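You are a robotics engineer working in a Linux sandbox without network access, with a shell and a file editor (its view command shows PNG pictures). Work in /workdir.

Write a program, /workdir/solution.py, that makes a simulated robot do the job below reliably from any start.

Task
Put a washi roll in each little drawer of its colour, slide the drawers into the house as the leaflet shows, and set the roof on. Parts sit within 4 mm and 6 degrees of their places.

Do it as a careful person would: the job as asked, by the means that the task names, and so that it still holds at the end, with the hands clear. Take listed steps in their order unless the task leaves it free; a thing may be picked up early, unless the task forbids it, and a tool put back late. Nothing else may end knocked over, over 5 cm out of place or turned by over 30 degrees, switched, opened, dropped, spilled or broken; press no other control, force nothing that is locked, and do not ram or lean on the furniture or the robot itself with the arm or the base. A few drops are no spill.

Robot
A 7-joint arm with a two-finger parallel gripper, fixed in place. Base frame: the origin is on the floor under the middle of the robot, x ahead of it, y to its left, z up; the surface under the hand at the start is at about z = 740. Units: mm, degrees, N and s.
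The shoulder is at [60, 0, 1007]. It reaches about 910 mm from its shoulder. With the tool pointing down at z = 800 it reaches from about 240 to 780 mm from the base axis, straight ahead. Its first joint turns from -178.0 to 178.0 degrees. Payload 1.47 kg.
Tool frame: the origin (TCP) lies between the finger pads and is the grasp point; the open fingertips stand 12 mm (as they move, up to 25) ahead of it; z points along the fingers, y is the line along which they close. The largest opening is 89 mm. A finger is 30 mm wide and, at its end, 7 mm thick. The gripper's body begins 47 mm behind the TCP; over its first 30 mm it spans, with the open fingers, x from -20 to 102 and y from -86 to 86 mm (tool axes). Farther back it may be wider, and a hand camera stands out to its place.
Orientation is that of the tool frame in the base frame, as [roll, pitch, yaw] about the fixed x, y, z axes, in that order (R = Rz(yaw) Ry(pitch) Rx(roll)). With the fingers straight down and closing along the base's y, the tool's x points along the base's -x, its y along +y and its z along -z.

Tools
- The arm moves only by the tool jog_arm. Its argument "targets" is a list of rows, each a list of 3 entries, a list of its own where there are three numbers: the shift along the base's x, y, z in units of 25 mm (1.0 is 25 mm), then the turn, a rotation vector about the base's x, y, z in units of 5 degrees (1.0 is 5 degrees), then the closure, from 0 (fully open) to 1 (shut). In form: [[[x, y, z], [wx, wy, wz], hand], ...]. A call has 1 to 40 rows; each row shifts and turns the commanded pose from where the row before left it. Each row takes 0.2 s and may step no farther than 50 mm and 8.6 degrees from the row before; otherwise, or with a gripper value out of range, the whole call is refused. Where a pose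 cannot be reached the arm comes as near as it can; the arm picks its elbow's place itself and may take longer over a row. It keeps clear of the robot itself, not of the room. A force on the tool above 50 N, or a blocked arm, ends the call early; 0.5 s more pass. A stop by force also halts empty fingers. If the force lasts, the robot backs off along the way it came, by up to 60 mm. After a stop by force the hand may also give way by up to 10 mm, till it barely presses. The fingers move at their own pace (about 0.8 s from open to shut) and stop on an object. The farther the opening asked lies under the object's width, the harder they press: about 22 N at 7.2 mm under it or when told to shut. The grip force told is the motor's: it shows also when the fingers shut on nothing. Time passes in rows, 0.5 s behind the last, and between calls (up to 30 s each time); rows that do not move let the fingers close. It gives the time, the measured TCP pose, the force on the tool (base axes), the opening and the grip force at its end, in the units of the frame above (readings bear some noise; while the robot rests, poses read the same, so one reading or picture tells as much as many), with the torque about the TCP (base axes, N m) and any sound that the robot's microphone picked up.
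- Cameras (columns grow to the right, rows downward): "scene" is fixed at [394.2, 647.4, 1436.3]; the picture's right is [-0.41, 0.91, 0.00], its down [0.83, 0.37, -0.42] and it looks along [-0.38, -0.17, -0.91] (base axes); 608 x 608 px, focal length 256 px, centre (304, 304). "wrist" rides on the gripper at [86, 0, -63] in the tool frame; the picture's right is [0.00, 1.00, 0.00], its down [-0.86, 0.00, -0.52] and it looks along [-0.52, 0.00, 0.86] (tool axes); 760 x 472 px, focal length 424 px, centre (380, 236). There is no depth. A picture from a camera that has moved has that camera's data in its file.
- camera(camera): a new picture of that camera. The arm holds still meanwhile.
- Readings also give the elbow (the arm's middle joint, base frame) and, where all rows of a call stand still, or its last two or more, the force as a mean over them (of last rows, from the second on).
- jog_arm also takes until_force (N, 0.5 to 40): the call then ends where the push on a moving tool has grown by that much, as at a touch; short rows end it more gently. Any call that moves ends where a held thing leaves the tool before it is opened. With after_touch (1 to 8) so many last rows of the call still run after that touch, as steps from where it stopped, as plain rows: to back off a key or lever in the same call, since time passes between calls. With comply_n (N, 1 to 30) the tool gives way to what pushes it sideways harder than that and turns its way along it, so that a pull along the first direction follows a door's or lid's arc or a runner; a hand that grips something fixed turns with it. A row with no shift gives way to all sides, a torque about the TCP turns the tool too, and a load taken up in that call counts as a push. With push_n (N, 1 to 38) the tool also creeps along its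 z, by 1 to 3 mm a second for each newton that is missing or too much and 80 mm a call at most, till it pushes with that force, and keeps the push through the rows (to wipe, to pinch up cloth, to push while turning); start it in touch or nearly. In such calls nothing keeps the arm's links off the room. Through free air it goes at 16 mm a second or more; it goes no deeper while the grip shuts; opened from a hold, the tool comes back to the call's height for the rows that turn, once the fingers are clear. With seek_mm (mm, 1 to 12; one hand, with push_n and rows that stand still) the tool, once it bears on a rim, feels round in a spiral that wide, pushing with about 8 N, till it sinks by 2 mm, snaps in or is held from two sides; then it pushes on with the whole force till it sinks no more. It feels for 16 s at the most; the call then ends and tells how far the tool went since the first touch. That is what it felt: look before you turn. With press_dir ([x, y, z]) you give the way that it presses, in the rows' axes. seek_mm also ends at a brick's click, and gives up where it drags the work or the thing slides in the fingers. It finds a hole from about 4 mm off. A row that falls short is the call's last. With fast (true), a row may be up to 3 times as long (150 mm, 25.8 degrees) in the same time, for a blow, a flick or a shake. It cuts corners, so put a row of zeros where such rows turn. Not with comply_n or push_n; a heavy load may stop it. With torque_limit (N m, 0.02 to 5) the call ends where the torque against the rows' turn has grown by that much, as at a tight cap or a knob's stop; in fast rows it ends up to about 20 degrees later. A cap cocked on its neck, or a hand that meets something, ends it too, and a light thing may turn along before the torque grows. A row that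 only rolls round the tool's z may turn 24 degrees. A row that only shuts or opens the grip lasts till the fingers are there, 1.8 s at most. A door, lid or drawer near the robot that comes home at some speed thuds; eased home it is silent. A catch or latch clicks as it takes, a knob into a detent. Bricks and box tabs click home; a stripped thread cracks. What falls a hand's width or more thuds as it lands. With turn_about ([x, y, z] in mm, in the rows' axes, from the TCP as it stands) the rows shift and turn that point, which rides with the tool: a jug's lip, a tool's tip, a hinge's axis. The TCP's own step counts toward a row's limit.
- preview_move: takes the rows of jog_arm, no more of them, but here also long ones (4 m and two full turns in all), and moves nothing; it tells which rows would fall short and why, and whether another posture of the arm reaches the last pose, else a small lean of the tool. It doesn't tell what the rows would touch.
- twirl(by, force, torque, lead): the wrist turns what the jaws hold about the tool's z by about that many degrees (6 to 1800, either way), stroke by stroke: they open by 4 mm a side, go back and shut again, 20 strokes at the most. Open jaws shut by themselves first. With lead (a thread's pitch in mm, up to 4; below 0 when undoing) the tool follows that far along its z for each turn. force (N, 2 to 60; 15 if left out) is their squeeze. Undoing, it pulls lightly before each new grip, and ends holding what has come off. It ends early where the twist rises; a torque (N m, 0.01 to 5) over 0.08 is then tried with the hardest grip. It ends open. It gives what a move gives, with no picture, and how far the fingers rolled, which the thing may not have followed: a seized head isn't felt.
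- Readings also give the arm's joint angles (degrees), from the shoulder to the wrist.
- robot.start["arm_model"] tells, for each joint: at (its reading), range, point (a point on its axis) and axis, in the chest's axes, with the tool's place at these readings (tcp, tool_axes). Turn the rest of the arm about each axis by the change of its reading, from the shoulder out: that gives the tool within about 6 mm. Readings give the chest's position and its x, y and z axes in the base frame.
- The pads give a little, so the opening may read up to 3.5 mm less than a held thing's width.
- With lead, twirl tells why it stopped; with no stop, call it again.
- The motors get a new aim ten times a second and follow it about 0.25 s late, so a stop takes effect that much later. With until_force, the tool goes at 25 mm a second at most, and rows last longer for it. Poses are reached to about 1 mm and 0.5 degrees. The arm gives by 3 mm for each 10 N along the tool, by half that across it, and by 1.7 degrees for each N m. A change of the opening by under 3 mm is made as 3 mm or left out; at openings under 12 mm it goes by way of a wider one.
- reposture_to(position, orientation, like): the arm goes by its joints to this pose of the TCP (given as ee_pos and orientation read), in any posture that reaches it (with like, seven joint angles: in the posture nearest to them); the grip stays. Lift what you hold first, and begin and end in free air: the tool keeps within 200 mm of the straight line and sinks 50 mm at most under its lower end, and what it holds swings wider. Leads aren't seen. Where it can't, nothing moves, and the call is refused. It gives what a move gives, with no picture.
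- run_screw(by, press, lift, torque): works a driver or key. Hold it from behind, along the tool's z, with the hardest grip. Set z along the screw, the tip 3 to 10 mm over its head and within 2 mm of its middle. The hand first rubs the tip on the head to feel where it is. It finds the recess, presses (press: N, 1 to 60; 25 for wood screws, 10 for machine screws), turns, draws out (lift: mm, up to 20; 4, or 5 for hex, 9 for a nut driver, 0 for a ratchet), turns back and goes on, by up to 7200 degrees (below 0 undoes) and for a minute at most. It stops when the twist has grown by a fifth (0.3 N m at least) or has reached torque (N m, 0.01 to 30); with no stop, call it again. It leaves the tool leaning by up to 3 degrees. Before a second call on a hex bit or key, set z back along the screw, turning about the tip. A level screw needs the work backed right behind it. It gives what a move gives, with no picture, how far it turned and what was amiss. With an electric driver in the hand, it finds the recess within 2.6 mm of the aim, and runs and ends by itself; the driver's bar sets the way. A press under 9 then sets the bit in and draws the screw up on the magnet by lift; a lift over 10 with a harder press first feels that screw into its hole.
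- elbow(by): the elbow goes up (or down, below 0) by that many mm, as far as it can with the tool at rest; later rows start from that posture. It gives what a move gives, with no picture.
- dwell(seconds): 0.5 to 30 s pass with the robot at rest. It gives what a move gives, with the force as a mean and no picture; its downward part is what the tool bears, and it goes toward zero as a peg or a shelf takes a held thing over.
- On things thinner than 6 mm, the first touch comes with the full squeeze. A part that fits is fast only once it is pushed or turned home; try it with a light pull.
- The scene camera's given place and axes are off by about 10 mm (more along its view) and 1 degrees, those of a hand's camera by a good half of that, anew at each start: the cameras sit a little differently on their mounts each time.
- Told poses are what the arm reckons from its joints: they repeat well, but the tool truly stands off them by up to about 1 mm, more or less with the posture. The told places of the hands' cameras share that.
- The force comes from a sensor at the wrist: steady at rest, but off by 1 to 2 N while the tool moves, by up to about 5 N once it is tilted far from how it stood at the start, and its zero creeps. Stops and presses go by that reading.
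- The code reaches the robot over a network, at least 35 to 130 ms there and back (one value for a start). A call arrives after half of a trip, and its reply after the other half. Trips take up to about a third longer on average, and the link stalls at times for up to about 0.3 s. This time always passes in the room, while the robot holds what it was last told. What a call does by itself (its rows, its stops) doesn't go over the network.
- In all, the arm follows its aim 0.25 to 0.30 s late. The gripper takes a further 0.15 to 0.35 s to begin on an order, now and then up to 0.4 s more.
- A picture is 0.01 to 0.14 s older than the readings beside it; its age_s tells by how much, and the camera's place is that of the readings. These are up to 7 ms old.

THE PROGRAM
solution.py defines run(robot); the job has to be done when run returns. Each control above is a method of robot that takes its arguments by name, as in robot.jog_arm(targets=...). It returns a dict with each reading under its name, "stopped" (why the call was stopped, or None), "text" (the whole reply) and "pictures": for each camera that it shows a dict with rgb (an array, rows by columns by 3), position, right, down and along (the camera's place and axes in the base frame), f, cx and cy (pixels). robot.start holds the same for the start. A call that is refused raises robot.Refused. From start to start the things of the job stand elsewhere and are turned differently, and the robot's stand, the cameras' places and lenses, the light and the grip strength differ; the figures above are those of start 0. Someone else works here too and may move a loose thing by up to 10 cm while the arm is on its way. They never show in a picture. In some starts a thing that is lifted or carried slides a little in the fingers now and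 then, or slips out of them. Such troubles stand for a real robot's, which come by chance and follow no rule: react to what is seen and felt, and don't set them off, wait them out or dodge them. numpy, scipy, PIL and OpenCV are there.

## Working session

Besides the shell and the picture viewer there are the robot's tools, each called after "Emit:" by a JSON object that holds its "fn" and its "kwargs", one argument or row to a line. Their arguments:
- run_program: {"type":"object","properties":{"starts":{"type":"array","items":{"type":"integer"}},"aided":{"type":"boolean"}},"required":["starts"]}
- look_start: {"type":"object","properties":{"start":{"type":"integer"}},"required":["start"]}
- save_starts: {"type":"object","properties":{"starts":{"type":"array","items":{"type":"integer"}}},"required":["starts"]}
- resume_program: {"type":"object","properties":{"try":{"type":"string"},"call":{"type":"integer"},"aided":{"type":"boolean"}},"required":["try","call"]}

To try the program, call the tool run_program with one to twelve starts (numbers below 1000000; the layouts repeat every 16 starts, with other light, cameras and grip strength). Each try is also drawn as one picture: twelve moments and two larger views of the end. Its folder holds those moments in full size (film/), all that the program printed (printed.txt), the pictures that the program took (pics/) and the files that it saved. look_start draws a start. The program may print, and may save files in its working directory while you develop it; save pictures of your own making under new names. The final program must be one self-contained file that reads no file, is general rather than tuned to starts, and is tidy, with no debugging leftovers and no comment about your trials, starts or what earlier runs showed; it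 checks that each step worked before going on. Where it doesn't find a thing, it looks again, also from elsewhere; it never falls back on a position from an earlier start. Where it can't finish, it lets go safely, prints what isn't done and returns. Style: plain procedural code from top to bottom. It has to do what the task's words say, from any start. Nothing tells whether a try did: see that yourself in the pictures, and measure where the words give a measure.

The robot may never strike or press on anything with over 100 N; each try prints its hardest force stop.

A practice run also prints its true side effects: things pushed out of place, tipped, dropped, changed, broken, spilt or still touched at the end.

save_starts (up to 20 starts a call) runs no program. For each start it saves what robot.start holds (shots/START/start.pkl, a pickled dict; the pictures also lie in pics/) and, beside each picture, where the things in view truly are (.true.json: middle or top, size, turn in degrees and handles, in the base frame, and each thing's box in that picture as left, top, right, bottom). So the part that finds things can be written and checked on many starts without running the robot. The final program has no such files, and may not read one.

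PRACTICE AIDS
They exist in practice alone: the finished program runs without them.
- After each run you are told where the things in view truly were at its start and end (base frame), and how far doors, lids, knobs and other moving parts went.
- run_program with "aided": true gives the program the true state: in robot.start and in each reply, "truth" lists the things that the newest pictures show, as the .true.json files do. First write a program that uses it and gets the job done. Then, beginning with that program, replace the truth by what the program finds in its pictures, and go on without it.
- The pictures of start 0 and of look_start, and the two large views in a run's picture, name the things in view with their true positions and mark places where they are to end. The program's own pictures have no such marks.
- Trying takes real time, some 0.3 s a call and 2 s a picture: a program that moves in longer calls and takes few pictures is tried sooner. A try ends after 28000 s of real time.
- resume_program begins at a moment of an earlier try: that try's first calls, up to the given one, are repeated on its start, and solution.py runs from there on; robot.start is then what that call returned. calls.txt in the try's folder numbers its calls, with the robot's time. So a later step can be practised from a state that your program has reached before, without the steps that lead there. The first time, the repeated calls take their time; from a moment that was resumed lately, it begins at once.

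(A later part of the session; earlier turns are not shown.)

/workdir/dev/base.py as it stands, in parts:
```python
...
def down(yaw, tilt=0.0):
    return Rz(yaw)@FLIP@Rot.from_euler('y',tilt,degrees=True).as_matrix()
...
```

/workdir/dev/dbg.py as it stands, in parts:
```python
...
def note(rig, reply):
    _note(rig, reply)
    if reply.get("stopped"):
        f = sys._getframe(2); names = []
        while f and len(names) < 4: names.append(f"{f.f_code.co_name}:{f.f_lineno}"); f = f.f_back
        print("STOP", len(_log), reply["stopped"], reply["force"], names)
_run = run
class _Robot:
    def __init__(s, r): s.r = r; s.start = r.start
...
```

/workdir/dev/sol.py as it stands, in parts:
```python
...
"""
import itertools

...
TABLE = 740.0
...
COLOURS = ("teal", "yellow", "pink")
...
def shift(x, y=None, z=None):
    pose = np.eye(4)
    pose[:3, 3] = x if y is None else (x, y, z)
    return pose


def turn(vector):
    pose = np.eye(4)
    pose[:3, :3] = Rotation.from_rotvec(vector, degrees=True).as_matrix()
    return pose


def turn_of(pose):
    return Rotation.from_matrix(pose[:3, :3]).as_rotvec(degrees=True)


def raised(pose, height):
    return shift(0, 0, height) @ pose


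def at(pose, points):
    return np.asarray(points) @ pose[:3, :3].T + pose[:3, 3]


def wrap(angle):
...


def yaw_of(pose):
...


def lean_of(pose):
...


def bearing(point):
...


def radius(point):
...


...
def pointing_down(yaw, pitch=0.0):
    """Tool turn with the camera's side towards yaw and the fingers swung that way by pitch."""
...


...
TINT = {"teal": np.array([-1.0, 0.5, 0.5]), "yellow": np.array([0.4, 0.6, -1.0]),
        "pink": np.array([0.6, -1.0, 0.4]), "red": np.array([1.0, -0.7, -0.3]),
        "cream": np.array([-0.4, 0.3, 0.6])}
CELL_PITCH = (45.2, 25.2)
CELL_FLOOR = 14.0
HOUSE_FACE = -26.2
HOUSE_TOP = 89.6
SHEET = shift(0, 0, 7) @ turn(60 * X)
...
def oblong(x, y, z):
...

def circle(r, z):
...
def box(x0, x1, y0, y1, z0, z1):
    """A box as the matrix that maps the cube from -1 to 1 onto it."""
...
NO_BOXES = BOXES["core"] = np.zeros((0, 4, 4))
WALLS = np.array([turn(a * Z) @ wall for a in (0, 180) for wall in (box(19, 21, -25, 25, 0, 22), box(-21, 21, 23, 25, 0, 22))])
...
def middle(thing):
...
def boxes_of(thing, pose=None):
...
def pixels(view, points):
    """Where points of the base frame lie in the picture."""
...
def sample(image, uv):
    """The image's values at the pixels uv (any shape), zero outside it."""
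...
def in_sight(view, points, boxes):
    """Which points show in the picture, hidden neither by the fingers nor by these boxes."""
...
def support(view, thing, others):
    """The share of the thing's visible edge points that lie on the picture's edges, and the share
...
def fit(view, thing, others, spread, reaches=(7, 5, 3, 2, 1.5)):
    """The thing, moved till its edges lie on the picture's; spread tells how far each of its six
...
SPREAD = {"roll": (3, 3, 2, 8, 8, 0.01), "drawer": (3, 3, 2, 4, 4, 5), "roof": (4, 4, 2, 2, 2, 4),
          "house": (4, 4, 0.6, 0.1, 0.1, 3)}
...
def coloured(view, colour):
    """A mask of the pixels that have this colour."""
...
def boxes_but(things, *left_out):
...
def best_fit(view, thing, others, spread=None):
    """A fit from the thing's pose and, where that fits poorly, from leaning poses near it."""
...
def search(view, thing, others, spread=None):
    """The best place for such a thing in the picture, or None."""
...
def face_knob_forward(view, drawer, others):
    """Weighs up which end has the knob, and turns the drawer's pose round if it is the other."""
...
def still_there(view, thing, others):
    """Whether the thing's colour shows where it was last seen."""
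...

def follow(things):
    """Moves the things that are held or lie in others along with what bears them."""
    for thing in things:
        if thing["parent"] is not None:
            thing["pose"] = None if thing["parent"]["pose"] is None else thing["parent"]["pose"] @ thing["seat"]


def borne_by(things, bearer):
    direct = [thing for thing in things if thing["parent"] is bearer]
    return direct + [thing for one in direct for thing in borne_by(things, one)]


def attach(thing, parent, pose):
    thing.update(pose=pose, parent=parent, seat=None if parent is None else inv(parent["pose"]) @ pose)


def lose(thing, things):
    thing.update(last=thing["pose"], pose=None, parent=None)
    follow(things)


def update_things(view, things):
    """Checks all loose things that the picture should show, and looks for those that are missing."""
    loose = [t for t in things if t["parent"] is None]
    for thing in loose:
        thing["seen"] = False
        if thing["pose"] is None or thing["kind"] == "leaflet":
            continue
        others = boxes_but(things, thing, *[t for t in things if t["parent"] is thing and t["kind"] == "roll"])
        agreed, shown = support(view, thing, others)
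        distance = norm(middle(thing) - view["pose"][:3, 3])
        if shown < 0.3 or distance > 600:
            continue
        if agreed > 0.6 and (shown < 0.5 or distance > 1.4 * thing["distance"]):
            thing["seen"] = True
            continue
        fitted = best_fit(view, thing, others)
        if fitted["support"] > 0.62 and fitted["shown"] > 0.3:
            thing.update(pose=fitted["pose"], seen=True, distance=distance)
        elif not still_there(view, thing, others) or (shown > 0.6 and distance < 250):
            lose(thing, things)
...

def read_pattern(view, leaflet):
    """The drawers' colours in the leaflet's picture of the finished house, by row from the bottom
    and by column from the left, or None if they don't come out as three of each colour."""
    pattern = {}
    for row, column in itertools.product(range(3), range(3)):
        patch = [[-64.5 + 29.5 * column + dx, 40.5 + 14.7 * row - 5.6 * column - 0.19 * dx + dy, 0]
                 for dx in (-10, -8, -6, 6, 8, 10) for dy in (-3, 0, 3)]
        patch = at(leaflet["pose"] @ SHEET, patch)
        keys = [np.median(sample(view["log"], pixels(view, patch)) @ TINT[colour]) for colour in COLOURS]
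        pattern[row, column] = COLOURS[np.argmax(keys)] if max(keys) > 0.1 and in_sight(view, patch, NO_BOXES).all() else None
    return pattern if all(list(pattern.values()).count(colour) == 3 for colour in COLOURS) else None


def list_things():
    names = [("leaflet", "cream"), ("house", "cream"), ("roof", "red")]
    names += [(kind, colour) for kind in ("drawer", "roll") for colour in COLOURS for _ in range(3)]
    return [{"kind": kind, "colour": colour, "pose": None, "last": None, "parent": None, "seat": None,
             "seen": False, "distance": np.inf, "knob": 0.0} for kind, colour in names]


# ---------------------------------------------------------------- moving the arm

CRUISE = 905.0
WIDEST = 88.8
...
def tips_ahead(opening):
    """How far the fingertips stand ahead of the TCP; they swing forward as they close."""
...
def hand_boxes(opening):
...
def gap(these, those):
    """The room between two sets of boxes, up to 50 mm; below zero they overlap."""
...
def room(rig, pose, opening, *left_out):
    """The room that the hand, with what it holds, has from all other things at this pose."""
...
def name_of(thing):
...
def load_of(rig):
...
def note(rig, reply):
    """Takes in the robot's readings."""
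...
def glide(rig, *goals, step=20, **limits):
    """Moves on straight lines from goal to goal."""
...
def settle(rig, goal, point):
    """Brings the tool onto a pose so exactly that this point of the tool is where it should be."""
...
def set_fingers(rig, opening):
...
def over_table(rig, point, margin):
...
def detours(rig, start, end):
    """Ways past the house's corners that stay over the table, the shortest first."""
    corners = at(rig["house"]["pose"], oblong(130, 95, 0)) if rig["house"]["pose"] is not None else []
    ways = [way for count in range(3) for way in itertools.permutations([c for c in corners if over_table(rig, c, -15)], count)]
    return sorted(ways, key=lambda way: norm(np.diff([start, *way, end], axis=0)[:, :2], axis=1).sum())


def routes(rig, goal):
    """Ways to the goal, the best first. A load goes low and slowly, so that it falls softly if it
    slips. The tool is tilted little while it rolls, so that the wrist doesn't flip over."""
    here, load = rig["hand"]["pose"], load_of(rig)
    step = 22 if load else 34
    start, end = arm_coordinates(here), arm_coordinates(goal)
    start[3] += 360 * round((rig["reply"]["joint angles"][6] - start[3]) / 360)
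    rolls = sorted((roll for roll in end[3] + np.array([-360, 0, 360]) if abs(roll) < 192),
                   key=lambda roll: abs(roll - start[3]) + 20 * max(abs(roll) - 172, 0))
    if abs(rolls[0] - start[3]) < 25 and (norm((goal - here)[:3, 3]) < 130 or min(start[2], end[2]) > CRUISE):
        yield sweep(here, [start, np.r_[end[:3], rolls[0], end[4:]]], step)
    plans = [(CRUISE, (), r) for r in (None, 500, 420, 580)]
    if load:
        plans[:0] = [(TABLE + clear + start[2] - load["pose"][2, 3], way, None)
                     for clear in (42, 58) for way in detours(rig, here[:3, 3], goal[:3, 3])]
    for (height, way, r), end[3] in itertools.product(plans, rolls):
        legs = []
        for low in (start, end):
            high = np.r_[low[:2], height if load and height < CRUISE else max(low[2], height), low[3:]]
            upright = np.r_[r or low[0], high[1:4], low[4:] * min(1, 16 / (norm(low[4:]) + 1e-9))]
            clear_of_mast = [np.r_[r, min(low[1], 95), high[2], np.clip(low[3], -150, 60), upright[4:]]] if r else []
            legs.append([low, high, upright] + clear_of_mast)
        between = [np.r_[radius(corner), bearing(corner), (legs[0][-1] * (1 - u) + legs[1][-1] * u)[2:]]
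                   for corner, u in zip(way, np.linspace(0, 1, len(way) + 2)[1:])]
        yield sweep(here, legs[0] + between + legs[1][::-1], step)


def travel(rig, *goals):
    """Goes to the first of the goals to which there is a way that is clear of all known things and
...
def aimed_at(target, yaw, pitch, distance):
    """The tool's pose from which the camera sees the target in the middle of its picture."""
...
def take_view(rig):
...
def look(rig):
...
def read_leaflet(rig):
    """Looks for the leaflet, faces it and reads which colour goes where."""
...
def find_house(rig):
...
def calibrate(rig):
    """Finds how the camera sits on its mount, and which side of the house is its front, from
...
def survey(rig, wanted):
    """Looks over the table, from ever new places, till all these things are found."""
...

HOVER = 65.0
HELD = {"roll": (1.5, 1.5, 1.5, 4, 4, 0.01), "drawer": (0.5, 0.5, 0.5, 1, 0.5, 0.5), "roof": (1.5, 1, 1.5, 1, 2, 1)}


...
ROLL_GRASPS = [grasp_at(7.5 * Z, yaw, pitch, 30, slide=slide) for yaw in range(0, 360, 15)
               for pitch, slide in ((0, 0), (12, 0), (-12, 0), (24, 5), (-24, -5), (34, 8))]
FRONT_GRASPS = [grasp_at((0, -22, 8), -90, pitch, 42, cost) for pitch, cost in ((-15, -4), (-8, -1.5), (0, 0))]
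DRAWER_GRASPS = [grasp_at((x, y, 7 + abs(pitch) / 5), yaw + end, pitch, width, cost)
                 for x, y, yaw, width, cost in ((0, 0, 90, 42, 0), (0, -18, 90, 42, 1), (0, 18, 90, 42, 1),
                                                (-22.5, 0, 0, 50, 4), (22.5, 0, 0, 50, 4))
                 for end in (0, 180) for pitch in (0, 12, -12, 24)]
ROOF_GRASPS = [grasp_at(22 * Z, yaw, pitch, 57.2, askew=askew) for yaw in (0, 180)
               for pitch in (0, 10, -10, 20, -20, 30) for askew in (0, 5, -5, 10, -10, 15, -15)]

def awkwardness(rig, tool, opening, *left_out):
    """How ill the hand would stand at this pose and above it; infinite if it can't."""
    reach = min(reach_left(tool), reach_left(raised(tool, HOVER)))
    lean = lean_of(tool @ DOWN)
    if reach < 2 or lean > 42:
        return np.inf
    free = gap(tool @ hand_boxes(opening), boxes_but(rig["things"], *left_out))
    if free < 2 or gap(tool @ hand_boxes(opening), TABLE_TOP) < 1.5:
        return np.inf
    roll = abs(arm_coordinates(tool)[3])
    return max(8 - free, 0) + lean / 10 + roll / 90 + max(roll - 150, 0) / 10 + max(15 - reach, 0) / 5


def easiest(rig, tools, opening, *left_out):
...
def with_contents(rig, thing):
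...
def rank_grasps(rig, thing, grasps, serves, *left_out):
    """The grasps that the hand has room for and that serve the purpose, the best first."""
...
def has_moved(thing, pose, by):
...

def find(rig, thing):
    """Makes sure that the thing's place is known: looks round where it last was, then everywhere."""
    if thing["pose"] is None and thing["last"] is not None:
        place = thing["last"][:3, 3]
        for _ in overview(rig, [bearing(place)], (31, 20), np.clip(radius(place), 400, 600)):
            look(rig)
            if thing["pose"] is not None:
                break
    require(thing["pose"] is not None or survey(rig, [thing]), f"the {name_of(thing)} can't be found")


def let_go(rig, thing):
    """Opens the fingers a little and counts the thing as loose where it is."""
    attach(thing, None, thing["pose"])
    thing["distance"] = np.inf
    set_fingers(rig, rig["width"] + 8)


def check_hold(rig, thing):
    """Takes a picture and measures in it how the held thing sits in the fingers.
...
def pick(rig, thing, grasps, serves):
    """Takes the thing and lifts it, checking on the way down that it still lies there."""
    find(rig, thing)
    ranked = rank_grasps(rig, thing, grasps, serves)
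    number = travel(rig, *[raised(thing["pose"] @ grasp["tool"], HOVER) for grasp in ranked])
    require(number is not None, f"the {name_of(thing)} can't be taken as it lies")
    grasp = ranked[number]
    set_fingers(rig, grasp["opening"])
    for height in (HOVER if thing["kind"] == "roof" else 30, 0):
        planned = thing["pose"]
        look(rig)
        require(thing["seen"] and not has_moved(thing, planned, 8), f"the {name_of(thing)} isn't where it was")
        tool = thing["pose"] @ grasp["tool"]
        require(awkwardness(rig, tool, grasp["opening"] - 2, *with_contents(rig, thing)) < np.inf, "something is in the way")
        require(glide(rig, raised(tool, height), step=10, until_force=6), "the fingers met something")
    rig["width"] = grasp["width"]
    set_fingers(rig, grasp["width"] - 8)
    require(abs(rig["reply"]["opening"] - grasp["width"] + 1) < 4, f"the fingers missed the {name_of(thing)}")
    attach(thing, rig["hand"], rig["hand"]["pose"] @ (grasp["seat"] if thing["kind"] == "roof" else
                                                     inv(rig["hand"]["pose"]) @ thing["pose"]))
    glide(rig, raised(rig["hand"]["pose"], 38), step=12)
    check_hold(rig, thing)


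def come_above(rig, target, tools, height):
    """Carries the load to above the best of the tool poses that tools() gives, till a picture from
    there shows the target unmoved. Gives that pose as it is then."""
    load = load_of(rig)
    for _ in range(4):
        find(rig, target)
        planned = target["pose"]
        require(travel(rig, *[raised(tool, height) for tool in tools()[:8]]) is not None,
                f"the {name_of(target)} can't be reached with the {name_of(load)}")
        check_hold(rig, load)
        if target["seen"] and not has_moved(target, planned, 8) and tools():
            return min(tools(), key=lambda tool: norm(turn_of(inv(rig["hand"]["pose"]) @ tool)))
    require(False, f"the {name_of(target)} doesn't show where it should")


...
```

View /workdir/dev/t.png

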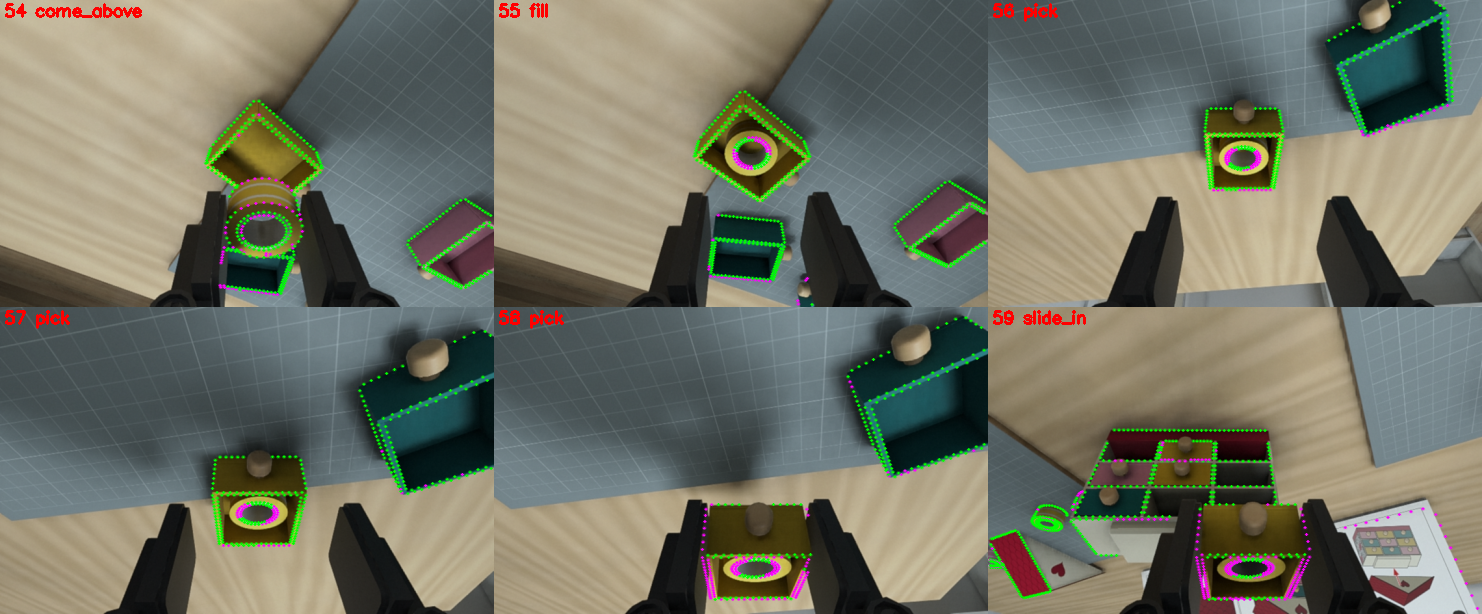

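```bash
cd /workdir/dev; mkdir -p old; cp p[0-9]_*.py old/; python - <<'E'
import re
def sub(f,a,b):
    s=open(f).read(); assert s.count(a)==1,(f,a,s.count(a)); open(f,'w').write(s.replace(a,b))
s=open('p3_find.py').read()
i=s.index('def follow(things):'); j=s.index('def read_pattern')
s=s[:i]+'''def follow(things):
    """Moves the things that are held or lie in others along with what bears them."""
    for thing in things:
        if thing["parent"] is not None:
            thing["pose"] = None if thing["parent"]["pose"] is None else thing["parent"]["pose"] @ thing["seat"]


def borne_by(things, bearer):
    direct = [thing for thing in things if thing["parent"] is bearer]
    return direct + [thing for one in direct for thing in borne_by(things, one)]


def attach(thing, parent, pose):
    thing.update(pose=pose, parent=parent, seat=None if parent is None else inv(parent["pose"]) @ pose)


def lose(thing, things):
    thing.update(last=thing["pose"], pose=None, parent=None, seen=False)
    follow(things)


def missing(things, kind, colour):
    return [t for t in things if (t["kind"], t["colour"]) == (kind, colour) and t["pose"] is None and t["parent"] is None]


def colour_at(view, points):
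    """The colour that most of these points have in the picture, or None."""
    shares = [sample(coloured(view, colour).astype(np.float32), pixels(view, points)).mean() for colour in COLOURS]
    return COLOURS[np.argmax(shares)] if max(shares) > 0.5 else None


def look_into(view, drawer, things, others):
    """Checks whether a roll lies flat in the drawer, going by its white core."""
    walls, known = np.concatenate([drawer["pose"] @ WALLS, others]), borne_by(things, drawer)
    if not in_sight(view, at(drawer["pose"], circle(11, 17)), walls).all():
        return
    cores = (fit(view, dict(drawer, kind="core", pose=drawer["pose"] @ shift(x, y, 2)), walls, (3, 3, 0.7, 2, 2, 0.01))
             for x in (0, -3, 3) for y in (0, -3.5, 3.5, -7, 7))
    core = next((core for core in cores if core["support"] > 0.6), None)
    if core:
        for roll in known or missing(things, "roll", colour_at(view, at(core["pose"], circle(12.7, 15))))[:1]:
            attach(roll, drawer, core["pose"])
            roll["seen"] = True
    elif known and norm(middle(drawer) - view["pose"][:3, 3]) < 230:
        lose(known[0], things)


def check_thing(view, thing, things):
    """Measures a thing anew if the picture shows it well, or counts it as lost if it is gone."""
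    others = boxes_but(things, thing, *[t for t in borne_by(things, thing) if t["kind"] == "roll"])
    agreed, shown = support(view, thing, others)
    distance = norm(middle(thing) - view["pose"][:3, 3])
    if shown < 0.3 or distance > 600:
        return
    if agreed > 0.6 and (shown < 0.5 or distance > 1.4 * thing["distance"]):
        thing["seen"] = True
        return
    fitted = best_fit(view, thing, others)
    if fitted["support"] > 0.62 and fitted["shown"] > 0.3:
        thing.update(pose=fitted["pose"], seen=True, distance=distance)
        follow(things)
    elif not still_there(view, thing, others) or (shown > 0.6 and distance < 250):
        lose(thing, things)


def seek_missing(view, things, kind, colour):
    """Searches the picture for the things of this sort whose places aren't known."""
    while wanted := missing(things, kind, colour):
        found = search(view, wanted[0], boxes_but(things))
        if found is None or any(t["pose"] is not None and norm(middle(t) - middle(found)) < 22 for t in things):
            return
        thing = min(wanted, key=lambda t: 1e3 if t["last"] is None else norm(t["last"][:3, 3] - middle(found)))
        if kind == "drawer" and thing["last"] is not None and thing["last"][:3, 1] @ found["pose"][:3, 1] < 0:
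            found["pose"] = found["pose"] @ turn(180 * Z)
        thing.update(pose=found["pose"], seen=True, knob=0.0, distance=norm(middle(found) - view["pose"][:3, 3]))
        follow(things)


def update_things(view, things):
    """Checks all loose things that the picture should show, and looks for those that are missing."""
    for thing in things[1:]:
        thing["seen"] = False
        if thing["parent"] is None and thing["pose"] is not None:
            check_thing(view, thing, things)
    for kind, colour in dict.fromkeys((t["kind"], t["colour"]) for t in things[1:]):
        seek_missing(view, things, kind, colour)
    for drawer in [t for t in things if t["kind"] == "drawer" and t["seen"]]:
        others = boxes_but(things, drawer, *borne_by(things, drawer))
        face_knob_forward(view, drawer, others)
        if borne_by(things, drawer) or any(missing(things, "roll", colour) for colour in COLOURS):
            look_into(view, drawer, things, others)
    follow(things)


'''+'''def read_pattern(view, leaflet):
    """The drawers' colours in the leaflet's picture of the finished house, by row from the bottom
    and by column from the left, or None if they don't come out as three of each colour."""
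    cells = list(itertools.product(range(3), range(3)))
    patches = at(leaflet["pose"] @ SHEET,
                 [[[-64.5 + 29.5 * column + dx, 40.5 + 14.7 * row - 5.6 * column - 0.19 * dx + dy, 0]
                   for dx in (-10, -8, -6, 6, 8, 10) for dy in (-3, 0, 3)] for row, column in cells])
    shades = np.median(sample(view["log"], pixels(view, patches)), axis=1)
    keys = (shades - shades.mean(0)) @ np.transpose([TINT[colour] for colour in COLOURS])
    clear = keys.max(1).min() > 0.1 and in_sight(view, patches.reshape(-1, 3), NO_BOXES).all()
    if clear and list(np.bincount(keys.argmax(1))) == [3, 3, 3]:
        return {cell: COLOURS[k] for cell, k in zip(cells, keys.argmax(1))}
    return None


def list_things():
    names = [("leaflet", "cream"), ("house", "cream"), ("roof", "red")]
    names += [(kind, colour) for kind in ("drawer", "roll") for colour in COLOURS for _ in range(3)]
    return [{"kind": kind, "colour": colour, "pose": None, "last": None, "parent": None, "seat": None,
             "seen": False, "distance": np.inf, "knob": 0.0, "picks": 0} for kind, colour in names]


'''
open('p3_find.py','w').write(s)

sub('p4_move.py','''    corners = at(rig["house"]["pose"], oblong(130, 95, 0)) if rig["house"]["pose"] is not None else []
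    ways = [way for count in range(3) for way in itertools.permutations([c for c in corners if over_table(rig, c, -15)], count)]
''','''    corners = [corner for corner in at(rig["house"]["pose"], oblong(135, 105, 0)) if over_table(rig, corner, -15)]
    ways = [way for count in range(3) for way in itertools.permutations(corners, count)]
''')
sub('p4_move.py','''    if load:
        plans[:0]''','''    if load and rig["house"]["pose"] is not None and (load is rig["roof"] or rig["roof"]["pose"] is not None):
        plans[:0]''')

s=open('p5_look.py').read()
s+='''def look_at(rig, place, distance):
    """Checks the things round a place from this far off."""
    poses = [aimed_at(place, bearing(place) + roll, pitch, distance) for roll in (0, 60, -60, 120) for pitch in (30, 20, 40, 10)]
    if travel(rig, *poses) is not None:
        look(rig)


def find(rig, thing):
    """Makes sure that the thing's place is known: looks round where it last was, then everywhere."""
    for distance in (330, 250, 430):
        if thing["pose"] is None and thing["last"] is not None:
            look_at(rig, np.r_[thing["last"][:2, 3], TABLE], distance)
    require(thing["pose"] is not None or survey(rig, [thing]), f"the {name_of(thing)} can't be found")


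def learn_the_table(rig):
    """Finds the house, reads the leaflet, calibrates the camera and finds all the parts.
    The places where parts lie flat, and those between them, are kept for setting things aside."""
    things = rig["things"]
    if "middle" not in rig:
        require(find_house(rig), "the house can't be found")
        rig["pattern"] = rig["pattern"] or read_leaflet(rig)
        require(rig["pattern"], "the leaflet can't be read")
        require(calibrate(rig), "the pictures of the house don't agree")
    require(survey(rig, things), "not all the parts can be found")
    flat = [t for t in things[3:] if lean_of(t["pose"]) < 6]
    rig["places"] = [(a["pose"] + b["pose"])[:3, 3] / 2 for a, b in itertools.combinations_with_replacement(flat, 2)
                     if a["kind"] == b["kind"]]
    rig["table"] = cv2.convexHull(np.float32([t["pose"][:2, 3] for t in things]))


'''
open('p5_look.py','w').write(s)

s=open('p6_hand.py').read()
i=s.index('def find(rig, thing)'); j=s.index('def let_go'); s=s[:i]+s[j:]
s=s.replace('''    """Takes the thing and lifts it, checking on the way down that it still lies there."""
    find(rig, thing)
''','''    """Takes the thing and lifts it, checking on the way down that it still lies there."""
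    thing["picks"] += 1
    contents = len(with_contents(rig, thing))
''').replace('''        tool = thing["pose"] @ grasp["tool"]
        require(awk''','''        require(len(with_contents(rig, thing)) == contents, f"the {name_of(thing)} doesn't hold what it should")
        tool = thing["pose"] @ grasp["tool"]
        require(awk''')
s=s.replace('''def awkwardness(''','''GRASPS = {"roll": ROLL_GRASPS, "drawer": DRAWER_GRASPS, "roof": ROOF_GRASPS}


def awkwardness(''').replace('''-15)]


GRASPS''','''-15)]
GRASPS''')
i=s.index('def come_above')
s=s[:i]+'''def loose(rig, kind):
    return [thing for thing in rig["things"] if thing["kind"] == kind and thing["parent"] is None]


def forecourt(rig):
    """The space in front of the house that the hand needs to bring the drawers in."""
    return rig["house"]["pose"] @ box(-100, 100, -125, HOUSE_FACE, 0, HOUSE_TOP)[None]


def free_places(rig, thing):
    """Poses on the table, the nearest first, where the thing would stand free and handy."""
    taken = np.concatenate([boxes_but(rig["things"], *with_contents(rig, thing)), forecourt(rig)])
    places = sorted(rig["places"], key=lambda place: norm(place - thing["pose"][:3, 3]) + abs(radius(place) - 500))
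    poses = (shift(place) @ turn((bearing(place) + yaw) * Z) for place in places for yaw in (0, 45, 135, 180))
    return list(itertools.islice((pose for pose in poses if gap(boxes_of(thing, pose), taken) > 24 and (
        thing["kind"] != "drawer" or awkwardness(rig, pose @ FRONT_GRASPS[0]["tool"], 56, *with_contents(rig, thing)) < 5)), 16))


def put_down(rig, thing):
    """Sets the held thing on a free place or, if none can be reached, straight down."""
    opening = rig["width"] + 8
    find(rig, rig["house"])
    for _ in range(3):
        tools = easiest(rig, [pose @ inv(thing["seat"]) for pose in free_places(rig, thing)], opening, *with_contents(rig, thing))
        number = travel(rig, *[raised(tool, 40) for tool in tools])
        if number is None:
            break
        look(rig)
        if room(rig, raised(tools[number], 10), opening) > 0:
            break
    glide(rig, raised(rig["hand"]["pose"], TABLE - thing["pose"][2, 3]), step=8, until_force=3)
    let_go(rig, thing)
    glide(rig, raised(rig["hand"]["pose"], 50))
    look(rig)
    if not thing["seen"] and thing["pose"] is not None:
        lose(thing, rig["things"])


def make_room(rig, wanted, blockers=()):
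    """Moves one thing to a free place: a blocker, or else a wanted thing or a neighbour of one."""
    apart = [(min(gap(boxes_of(thing), boxes_of(one)) for one in wanted), thing) for kind in GRASPS for thing in loose(rig, kind)]
    near = [thing for room_left, thing in sorted(apart, key=lambda pair: pair[0]) if room_left < 45]
    for thing in sorted(list(blockers) + near, key=lambda t: t["picks"] // 2):
        places = free_places(rig, thing)

        def serves(seat):
            return easiest(rig, [pose @ inv(seat) for pose in places], 60, *with_contents(rig, thing))

        if thing["picks"] < MOST_PICKS and rank_grasps(rig, thing, GRASPS[thing["kind"]], serves):
            pick(rig, thing, GRASPS[thing["kind"]], serves)
            thing["picks"] += 1
            put_down(rig, thing)
            return
    require(False, f"there is no way to get at the {name_of(wanted[0])}")


'''
s=s.replace('HOVER = 65.0\n','HOVER = 65.0\nMOST_PICKS = 12\n')
open('p6_hand.py','w').write(s)
E
cat > p7_job.py <<'E'
# ---------------------------------------------------------------- rolls into drawers

def drop_poses(rig, drawer, seat):
    """Tool poses that hold a roll over the drawer's middle, with the fingers just above its rim."""
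    height = 24 - at(inv(seat), oblong(15, 24, tips_ahead(30)))[:, 2].min()
    poses = [raised(drawer["pose"] @ shift(0, 0, 2) @ turn(yaw * Z) @ inv(seat), height - 2) for yaw in range(0, 360, 20)]
    return easiest(rig, poses, 38, drawer, *borne_by(rig["things"], rig["hand"]))


def nearest_turn(rig, tools):
    return min(tools, key=lambda tool: norm(turn_of(inv(rig["hand"]["pose"]) @ tool)))


def fill(rig, drawer, roll):
    """Puts the roll into the drawer."""
    pick(rig, roll, ROLL_GRASPS, lambda seat: drop_poses(rig, drawer, seat))
    for _ in range(4):
        find(rig, drawer)
        planned = drawer["pose"]
        require(travel(rig, *[raised(tool, 40) for tool in drop_poses(rig, drawer, roll["seat"])]) is not None,
                f"the {name_of(drawer)} can't be reached with its roll")
        check_hold(rig, roll)
        if drawer["seen"] and not has_moved(drawer, planned, 8) and (tools := drop_poses(rig, drawer, roll["seat"])):
            break
    else:
        require(False, f"the {name_of(drawer)} doesn't show where it should")
    require(glide(rig, nearest_turn(rig, tools), step=10, until_force=6), "the roll met something above its drawer")
    let_go(rig, roll)
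    attach(roll, drawer, drawer["pose"] @ shift(0, 0, 2))
    glide(rig, raised(rig["hand"]["pose"], 50))
    look(rig)
    if not roll["seen"] and roll["parent"] is drawer:
        lose(roll, rig["things"])
    require(roll["seen"], f"the {name_of(roll)} doesn't show in its drawer")


def empty_drawers(rig):
    return [thing for thing in rig["things"] if thing["kind"] == "drawer"
            and not any(roll["colour"] == thing["colour"] for roll in borne_by(rig["things"], thing))]


def fill_next(rig):
    """Fills the drawer that has the shortest way from a roll of its colour."""
    pairs = [(drawer, roll) for drawer in empty_drawers(rig) for roll in loose(rig, "roll")
             if roll["colour"] == drawer["colour"] and not borne_by(rig["things"], drawer)]
    require(pairs, "a roll lies in a drawer of another colour")
    pairs.sort(key=lambda pair: norm(middle(pair[0]) - middle(pair[1])) + 100 * pair[1]["picks"])
    for drawer, roll in pairs:
        if rank_grasps(rig, roll, ROLL_GRASPS, lambda seat: drop_poses(rig, drawer, seat)):
            fill(rig, drawer, roll)
            return
    drawer, roll = pairs[0]
    make_room(rig, [drawer if rank_grasps(rig, roll, ROLL_GRASPS, lambda seat: True) else roll])


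# ---------------------------------------------------------------- drawers into the house

ENTRY = ((-4, 2.0, 8), (1.2, 2.0, 8), (2.2, 0.7, 8), (4, 0.8, 7), (9, 0.7, 0))
FLUSH = 2.2


def sill_of(rig, cell):
    """The frame at the middle of a cell's sill, with y into the house."""
    return rig["house"]["pose"] @ shift((cell[1] - 1) * CELL_PITCH[0], HOUSE_FACE, CELL_FLOOR + cell[0] * CELL_PITCH[1])


def entering(depth, play=0.6, tilt=0.0):
    """A drawer's pose in a sill's frame: one of its upper far corners is this deep inside and this
    far from ceiling and wall, and the drawer is tilted so that this corner leads."""
    return shift(21.6 - play, depth, 23.2 - play) @ turn(0.6 * tilt * Z) @ turn(-tilt * X) @ shift(-21, -25, -22)


def can_enter(rig, drawer, cell, seat):
    """Whether there is reach and room to bring the drawer into the cell when it is held so."""
    left_out = with_contents(rig, drawer)
    others = boxes_but(rig["things"], *left_out, *with_contents(rig, rig["house"]))
    poses = [sill_of(rig, cell) @ entering(*stage) for stage in (ENTRY[0], (-10,), (22,))]
    return all(awkwardness(rig, pose @ inv(seat), 50, *left_out) < np.inf and gap(boxes_of(drawer, pose), others) > 4
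               for pose in poses)


def measure_house(rig, view):
    """Fits the house to a picture that shows a part of it; false if it doesn't fit."""
    house = rig["house"]
    if house["pose"] is None:
        return False
    fitted = max((fit(view, house, boxes_but(rig["things"], house), SPREAD["house"], (*wide, 7, 5, 3, 2, 1.5))
                  for wide in ((), (16, 12, 9))), key=lambda t: t["support"])
    if fitted["support"] > 0.55:
        house["pose"] = fitted["pose"]
        follow(rig["things"])
    return fitted["support"] > 0.55


def house_stands(rig, within):
    """Takes a picture; false if it doesn't show the house within so many mm of where it was."""
    house, planned, load = rig["house"], rig["house"]["pose"], load_of(rig)
    rig["view"] = check_hold(rig, load) if load else look(rig)
    if measure_house(rig, rig["view"]):
        return not has_moved(house, planned, within)
    if house["pose"] is not None:
        lose(house, rig["things"])
    return False


def advance(rig, cell, tools, step):
    """Moves the held drawer on; false if it pushes the house away instead of going in."""
    sill = sill_of(rig, cell)
    glide(rig, *tools, step=step)
    return measure_house(rig, take_view(rig)) and (inv(sill) @ sill_of(rig, cell))[1, 3] < 3.5


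def slide_in(rig, drawer, cell):
    """Brings the drawer half way into the cell, a corner first, and lets it go there."""
    house = rig["house"]

    def tool_for(*stage):
        return sill_of(rig, cell) @ entering(*stage) @ inv(drawer["seat"])

    pick(rig, drawer, FRONT_GRASPS, lambda seat: can_enter(rig, drawer, cell, seat))
    for _ in range(6):
        find(rig, house)
        require(can_enter(rig, drawer, cell, drawer["seat"])
                and travel(rig, *[raised(tool_for(depth), 50) for depth in (-25, -10)]) is not None,
                "the house can't be reached with the drawer")
        if not house_stands(rig, 6):
            continue
        glide(rig, tool_for(-10, *ENTRY[0][1:]), step=10)
        if not house_stands(rig, 4):
            continue
        settle(rig, tool_for(*ENTRY[0]), at(drawer["seat"], [21, 25, 22]))
        rig["begun"] = drawer, cell
        depth = max(d for d in range(22, 29) if d == 22 or gap(tool_for(d) @ hand_boxes(50), boxes_of(house)) > 2.5)
        if advance(rig, cell, [tool_for(*stage) for stage in ENTRY[1:]], 1.2) and advance(rig, cell, [tool_for(depth)], 3):
            let_go(rig, drawer)
            attach(drawer, house, drawer["pose"])
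            glide(rig, shift(-38 * house["pose"][:3, 1]) @ rig["hand"]["pose"], step=10)
            return
        glide(rig, tool_for(-14), step=4)
        rig["begun"] = None
    require(False, f"the {name_of(drawer)} doesn't go into its cell")


def stands_out(rig, cell):
    """How far the cell's drawer stands out in the last picture, going by the lower edge of its
    front, or None if it doesn't show."""
    view, depths = rig["view"], np.arange(-3, 40, 0.5)
    strips = [[[[x, -out, side * z] for x in (-18, -15, -12, -9, 9, 12, 15, 18) for z in (0.7, 1.5, 2.5)]
               for out in depths] for side in (1, -1)]
    mask = coloured(view, rig["pattern"][cell]).astype(np.float32)
    above, below = sample(mask, pixels(view, at(sill_of(rig, cell), strips))).mean(2)
    return depths[np.argmax(above - below)] if max(above - below) > 0.55 else None


def face_cell(rig, cell, distance=210):
    """Takes a picture of the cell from in front and above, and measures the house in it."""
    house = rig["house"]
    for _ in range(3):
        find(rig, house)
        front = at(sill_of(rig, cell), [0, -5, 5])
        poses = [aimed_at(front, yaw_of(house["pose"]) - 90 + aside, pitch, distance)
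                 for aside in (0, 20, -20) for pitch in (-12, -6, 0, 6, 12)]
        require(travel(rig, *poses) is not None, "the house's front can't be looked at")
        if house_stands(rig, 25):
            return
    require(False, "the house doesn't show where it should")


def push_home(rig, drawer, cell):
    """Pushes the drawer by its knob, with shut fingers, till a picture shows it flush."""
    house = rig["house"]
    for _ in range(4):
        face_cell(rig, cell)
        out = stands_out(rig, cell)
        if out is None:
            rig["begun"] = None
            if drawer["parent"] is house:
                lose(drawer, rig["things"])
        require(out is not None, f"the {name_of(drawer)} isn't in its cell")
        attach(drawer, house, sill_of(rig, cell) @ shift(0, 25 - out, 0))
        if out < FLUSH:
            rig["begun"], rig["cells"][cell] = None, drawer
            return
        start, end = (sill_of(rig, cell) @ shift(0, -11 - y, 6) @ pointing_down(-90) @ shift(15, 0, -tips_ahead(0))
                      for y in (out + 6, 0.5))
        set_fingers(rig, 0)
        require(travel(rig, raised(start, 25)) is not None, "there is no room to push the drawer")
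        if glide(rig, start, step=10, until_force=6):
            glide(rig, end, step=4, until_force=8)
        attach(drawer, house, sill_of(rig, cell) @ shift(0, 25, 0))
        glide(rig, shift(-12 * house["pose"][:3, 1]) @ rig["hand"]["pose"])
    require(False, f"the {name_of(drawer)} doesn't go home")


def stow_next(rig):
    """Slides a drawer into the lowest row that has an open cell, the nearest drawer first."""
    open_cells = [cell for cell in sorted(rig["pattern"]) if cell not in rig["cells"]]
    pairs = [(drawer, cell) for cell in open_cells if cell[0] == open_cells[0][0]
             for drawer in loose(rig, "drawer") if drawer["colour"] == rig["pattern"][cell]]
    pairs.sort(key=lambda pair: norm(middle(pair[0]) - forecourt(rig)[0, :3, 3]) + 100 * pair[0]["picks"])
    for drawer, cell in pairs:
        if rank_grasps(rig, drawer, FRONT_GRASPS, lambda seat: can_enter(rig, drawer, cell, seat)):
            slide_in(rig, drawer, cell)
            return
    blockers = [thing for thing in loose(rig, "drawer") + [rig["roof"]] if gap(boxes_of(thing), forecourt(rig)) < 0]
    make_room(rig, [drawer for drawer, _ in pairs], blockers)


def check_cells(rig):
    """Looks whether all drawers are still flush; one that isn't counts as only begun."""
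    face_cell(rig, (1, 1), 250)
    for cell in rig["cells"]:
        out = stands_out(rig, cell)
        if out is None or out > FLUSH + 1:
            rig["begun"] = rig["cells"].pop(cell), cell
            require(False, f"the {name_of(rig['begun'][0])} doesn't show flush in its cell")


# ---------------------------------------------------------------- the roof

def roof_poses(rig, seat):
    poses = [rig["house"]["pose"] @ shift(0, 0, HOUSE_TOP) @ turn(yaw * Z) @ inv(seat) for yaw in (0, 180)]
    return easiest(rig, poses, 66, *with_contents(rig, rig["roof"]))


def set_roof(rig):
    """Sets the roof on. It hides what is under it, so the house is measured from beside it."""
    roof, house = rig["roof"], rig["house"]
    if not rank_grasps(rig, roof, ROOF_GRASPS, lambda seat: roof_poses(rig, seat)):
        make_room(rig, [roof])
        return
    pick(rig, roof, ROOF_GRASPS, lambda seat: roof_poses(rig, seat))
    for _ in range(4):
        find(rig, house)
        beside = [shift(side * house["pose"][:3, 1] + 30 * Z) @ tool
                  for side in (-115, 115, -85, 85) for tool in roof_poses(rig, roof["seat"])]
        require(travel(rig, *beside) is not None, "the house can't be reached with the roof")
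        if house_stands(rig, 10) and roof_poses(rig, roof["seat"]):
            break
    else:
        require(False, "the house doesn't show beside the roof")
    goal = nearest_turn(rig, roof_poses(rig, roof["seat"]))
    glide(rig, raised(goal, 25), step=15)
    planned = roof["seat"]
    check_hold(rig, roof)
    goal = goal @ planned @ inv(roof["seat"])
    settle(rig, raised(goal, 12), roof["seat"][:3, 3])
    touched = not glide(rig, raised(goal, -7), step=2, until_force=4)
    require(touched and (rig["hand"]["pose"] - goal)[2, 3] < 2.5, "the roof doesn't come to sit on the house")
    let_go(rig, roof)
    glide(rig, raised(rig["hand"]["pose"], 70))
    face_cell(rig, (2, 1), 270)
    require(roof["seen"], "the roof doesn't show on the house")
    seat = inv(house["pose"]) @ roof["pose"]
    require(norm(seat[:3, 3] - (HOUSE_TOP - 1.5) * Z) < 4 and lean_of(seat) < 3 and abs(wrap(2 * yaw_of(seat))) < 8,
            "the roof doesn't sit true")
    attach(roof, house, roof["pose"])


# ---------------------------------------------------------------- the job

def recover(rig):
    """Takes the hand up out of the way, and sets down what it holds."""
    if load_of(rig) is None and rig["reply"]["grasp_force"] > 5 and rig["reply"]["opening"] > 5:
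        set_fingers(rig, rig["reply"]["opening"] + 9)
    if rig["hand"]["pose"][2, 3] < CRUISE:
        glide(rig, raised(rig["hand"]["pose"], 15 if load_of(rig) else 50), step=12)
    if load_of(rig):
        put_down(rig, load_of(rig))


def take_next_step(rig):
    """Does the one thing that is due as matters stand."""
    lost = [thing for thing in rig["things"] if thing["pose"] is None and thing["parent"] is None]
    if "table" not in rig:
        learn_the_table(rig)
    elif rig["begun"]:
        push_home(rig, *rig["begun"])
    elif lost:
        find(rig, lost[0])
    elif empty_drawers(rig):
        look_at(rig, middle(rig["house"]), 330)
        if all(thing["pose"] is not None for thing in rig["things"]):
            fill_next(rig)
    elif len(rig["cells"]) < 9:
        stow_next(rig)
    else:
        check_cells(rig)
        if rig["roof"]["pose"] is not None:
            set_roof(rig)


def run(robot):
    things = list_things()
    rig = {"robot": robot, "things": things, "leaflet": things[0], "house": things[1], "roof": things[2], "hand": {},
           "closure": 0.0, "mount": np.eye(4), "pattern": None, "cells": {}, "begun": None}
    note(rig, robot.start)
    troubles = []
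    while rig["roof"]["parent"] is not rig["house"] and len(troubles) < 30 and troubles[-4:] != troubles[-1:] * 4 + [] * 0 or not troubles and rig["roof"]["parent"] is not rig["house"]:
        try:
            recover(rig) if troubles and rig.pop("upset", False) else None
            take_next_step(rig)
        except (RuntimeError, robot.Refused) as trouble:
            print(f"Trouble: {trouble}.")
            troubles.append(str(trouble))
            rig["upset"] = True
E
python - <<'E'
s=open('/workdir/dev/p7_job.py').read()
i=s.index('    troubles = []')
s=s[:i]+'''    troubles = []
    while len(troubles) < 30 and all(troubles.count(trouble) < 6 for trouble in troubles):
        try:
            recover(rig)
            while rig["roof"]["parent"] is not rig["house"]:
                take_next_step(rig)
            print("Done: the drawers are filled and in the house, and the roof is on.")
            return
        except (RuntimeError, robot.Refused) as trouble:
            print(f"Trouble: {trouble}.")
            troubles.append(str(trouble))
    with contextlib.suppress(RuntimeError, robot.Refused):
        recover(rig)
    print(f"Not done: {len(empty_drawers(rig))} drawers lack their rolls, {9 - len(rig['cells'])} aren't in the house,"
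          " and the roof isn't on.")
'''
open('/workdir/dev/p7_job.py','w').write(s)
s=open('/workdir/dev/p1_geo.py').read().replace('import itertools','import contextlib\nimport itertools'); open('/workdir/dev/p1_geo.py','w').write(s)
s=open('/workdir/dev/dbg.py').read()
s=s.replace('''_run = run
''','''_require = require
def require(condition, trouble):
    if not condition: print(f"[{len(_log)}]", end=" ")
    _require(condition, trouble)
def _trace(name, text):
    f = globals()[name]
    def g(*a, **k):
        n = len(_log); r = f(*a, **k); t = text(r, *a)
        if t: open("trace.txt", "a").write(f"{n}-{len(_log)} {name} {t}\\n")
        return r
    globals()[name] = g
_trace("fill", lambda r, rig, d, roll: f"{d['colour']} {roll['seat'][:3, 3].round(1)}")
_trace("slide_in", lambda r, rig, d, cell: f"{d['colour']} {cell}")
_trace("advance", lambda r, rig, *a: f"{r} {rig['house']['pose'][:3, 3].round(1)} {yaw_of(rig['house']['pose']):.1f} {rig['reply'].get('mean force')}")
_trace("house_stands", lambda r, rig, w: f"{r} {w} " + ("None" if rig['house']['pose'] is None else f"{rig['house']['pose'][:3, 3].round(1)} {yaw_of(rig['house']['pose']):.1f}"))
_trace("stands_out", lambda r, rig, cell: f"{cell} {r}")
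_trace("put_down", lambda r, rig, t: name_of(t))
_trace("lose", lambda r, t, things: f"{name_of(t)} {t['last'] is not None and t['last'][:3, 3].round()}")
_trace("set_roof", lambda r, rig: f"{rig['roof']['seat'] is not None and rig['roof']['seat'][:3, 3].round(1)}")
_run = run
''').replace('''    if reply.get("stopped"):
''','''    if reply.get("stopped") and not any(sys._getframe(k).f_code.co_name in ("set_roof", "put_down") for k in (2, 3)):
''').replace('print("STOP", len(_log), reply["stopped"], reply["force"], names)','print("STOP", len(_log), reply["stopped"][:70], reply["force"], names)')
open('/workdir/dev/dbg.py','w').write(s)
E
./build.sh dbg; python -m pyflakes sol.py 2>/dev/null; wc -l sol.py
```

```text
1417 sol.py
```

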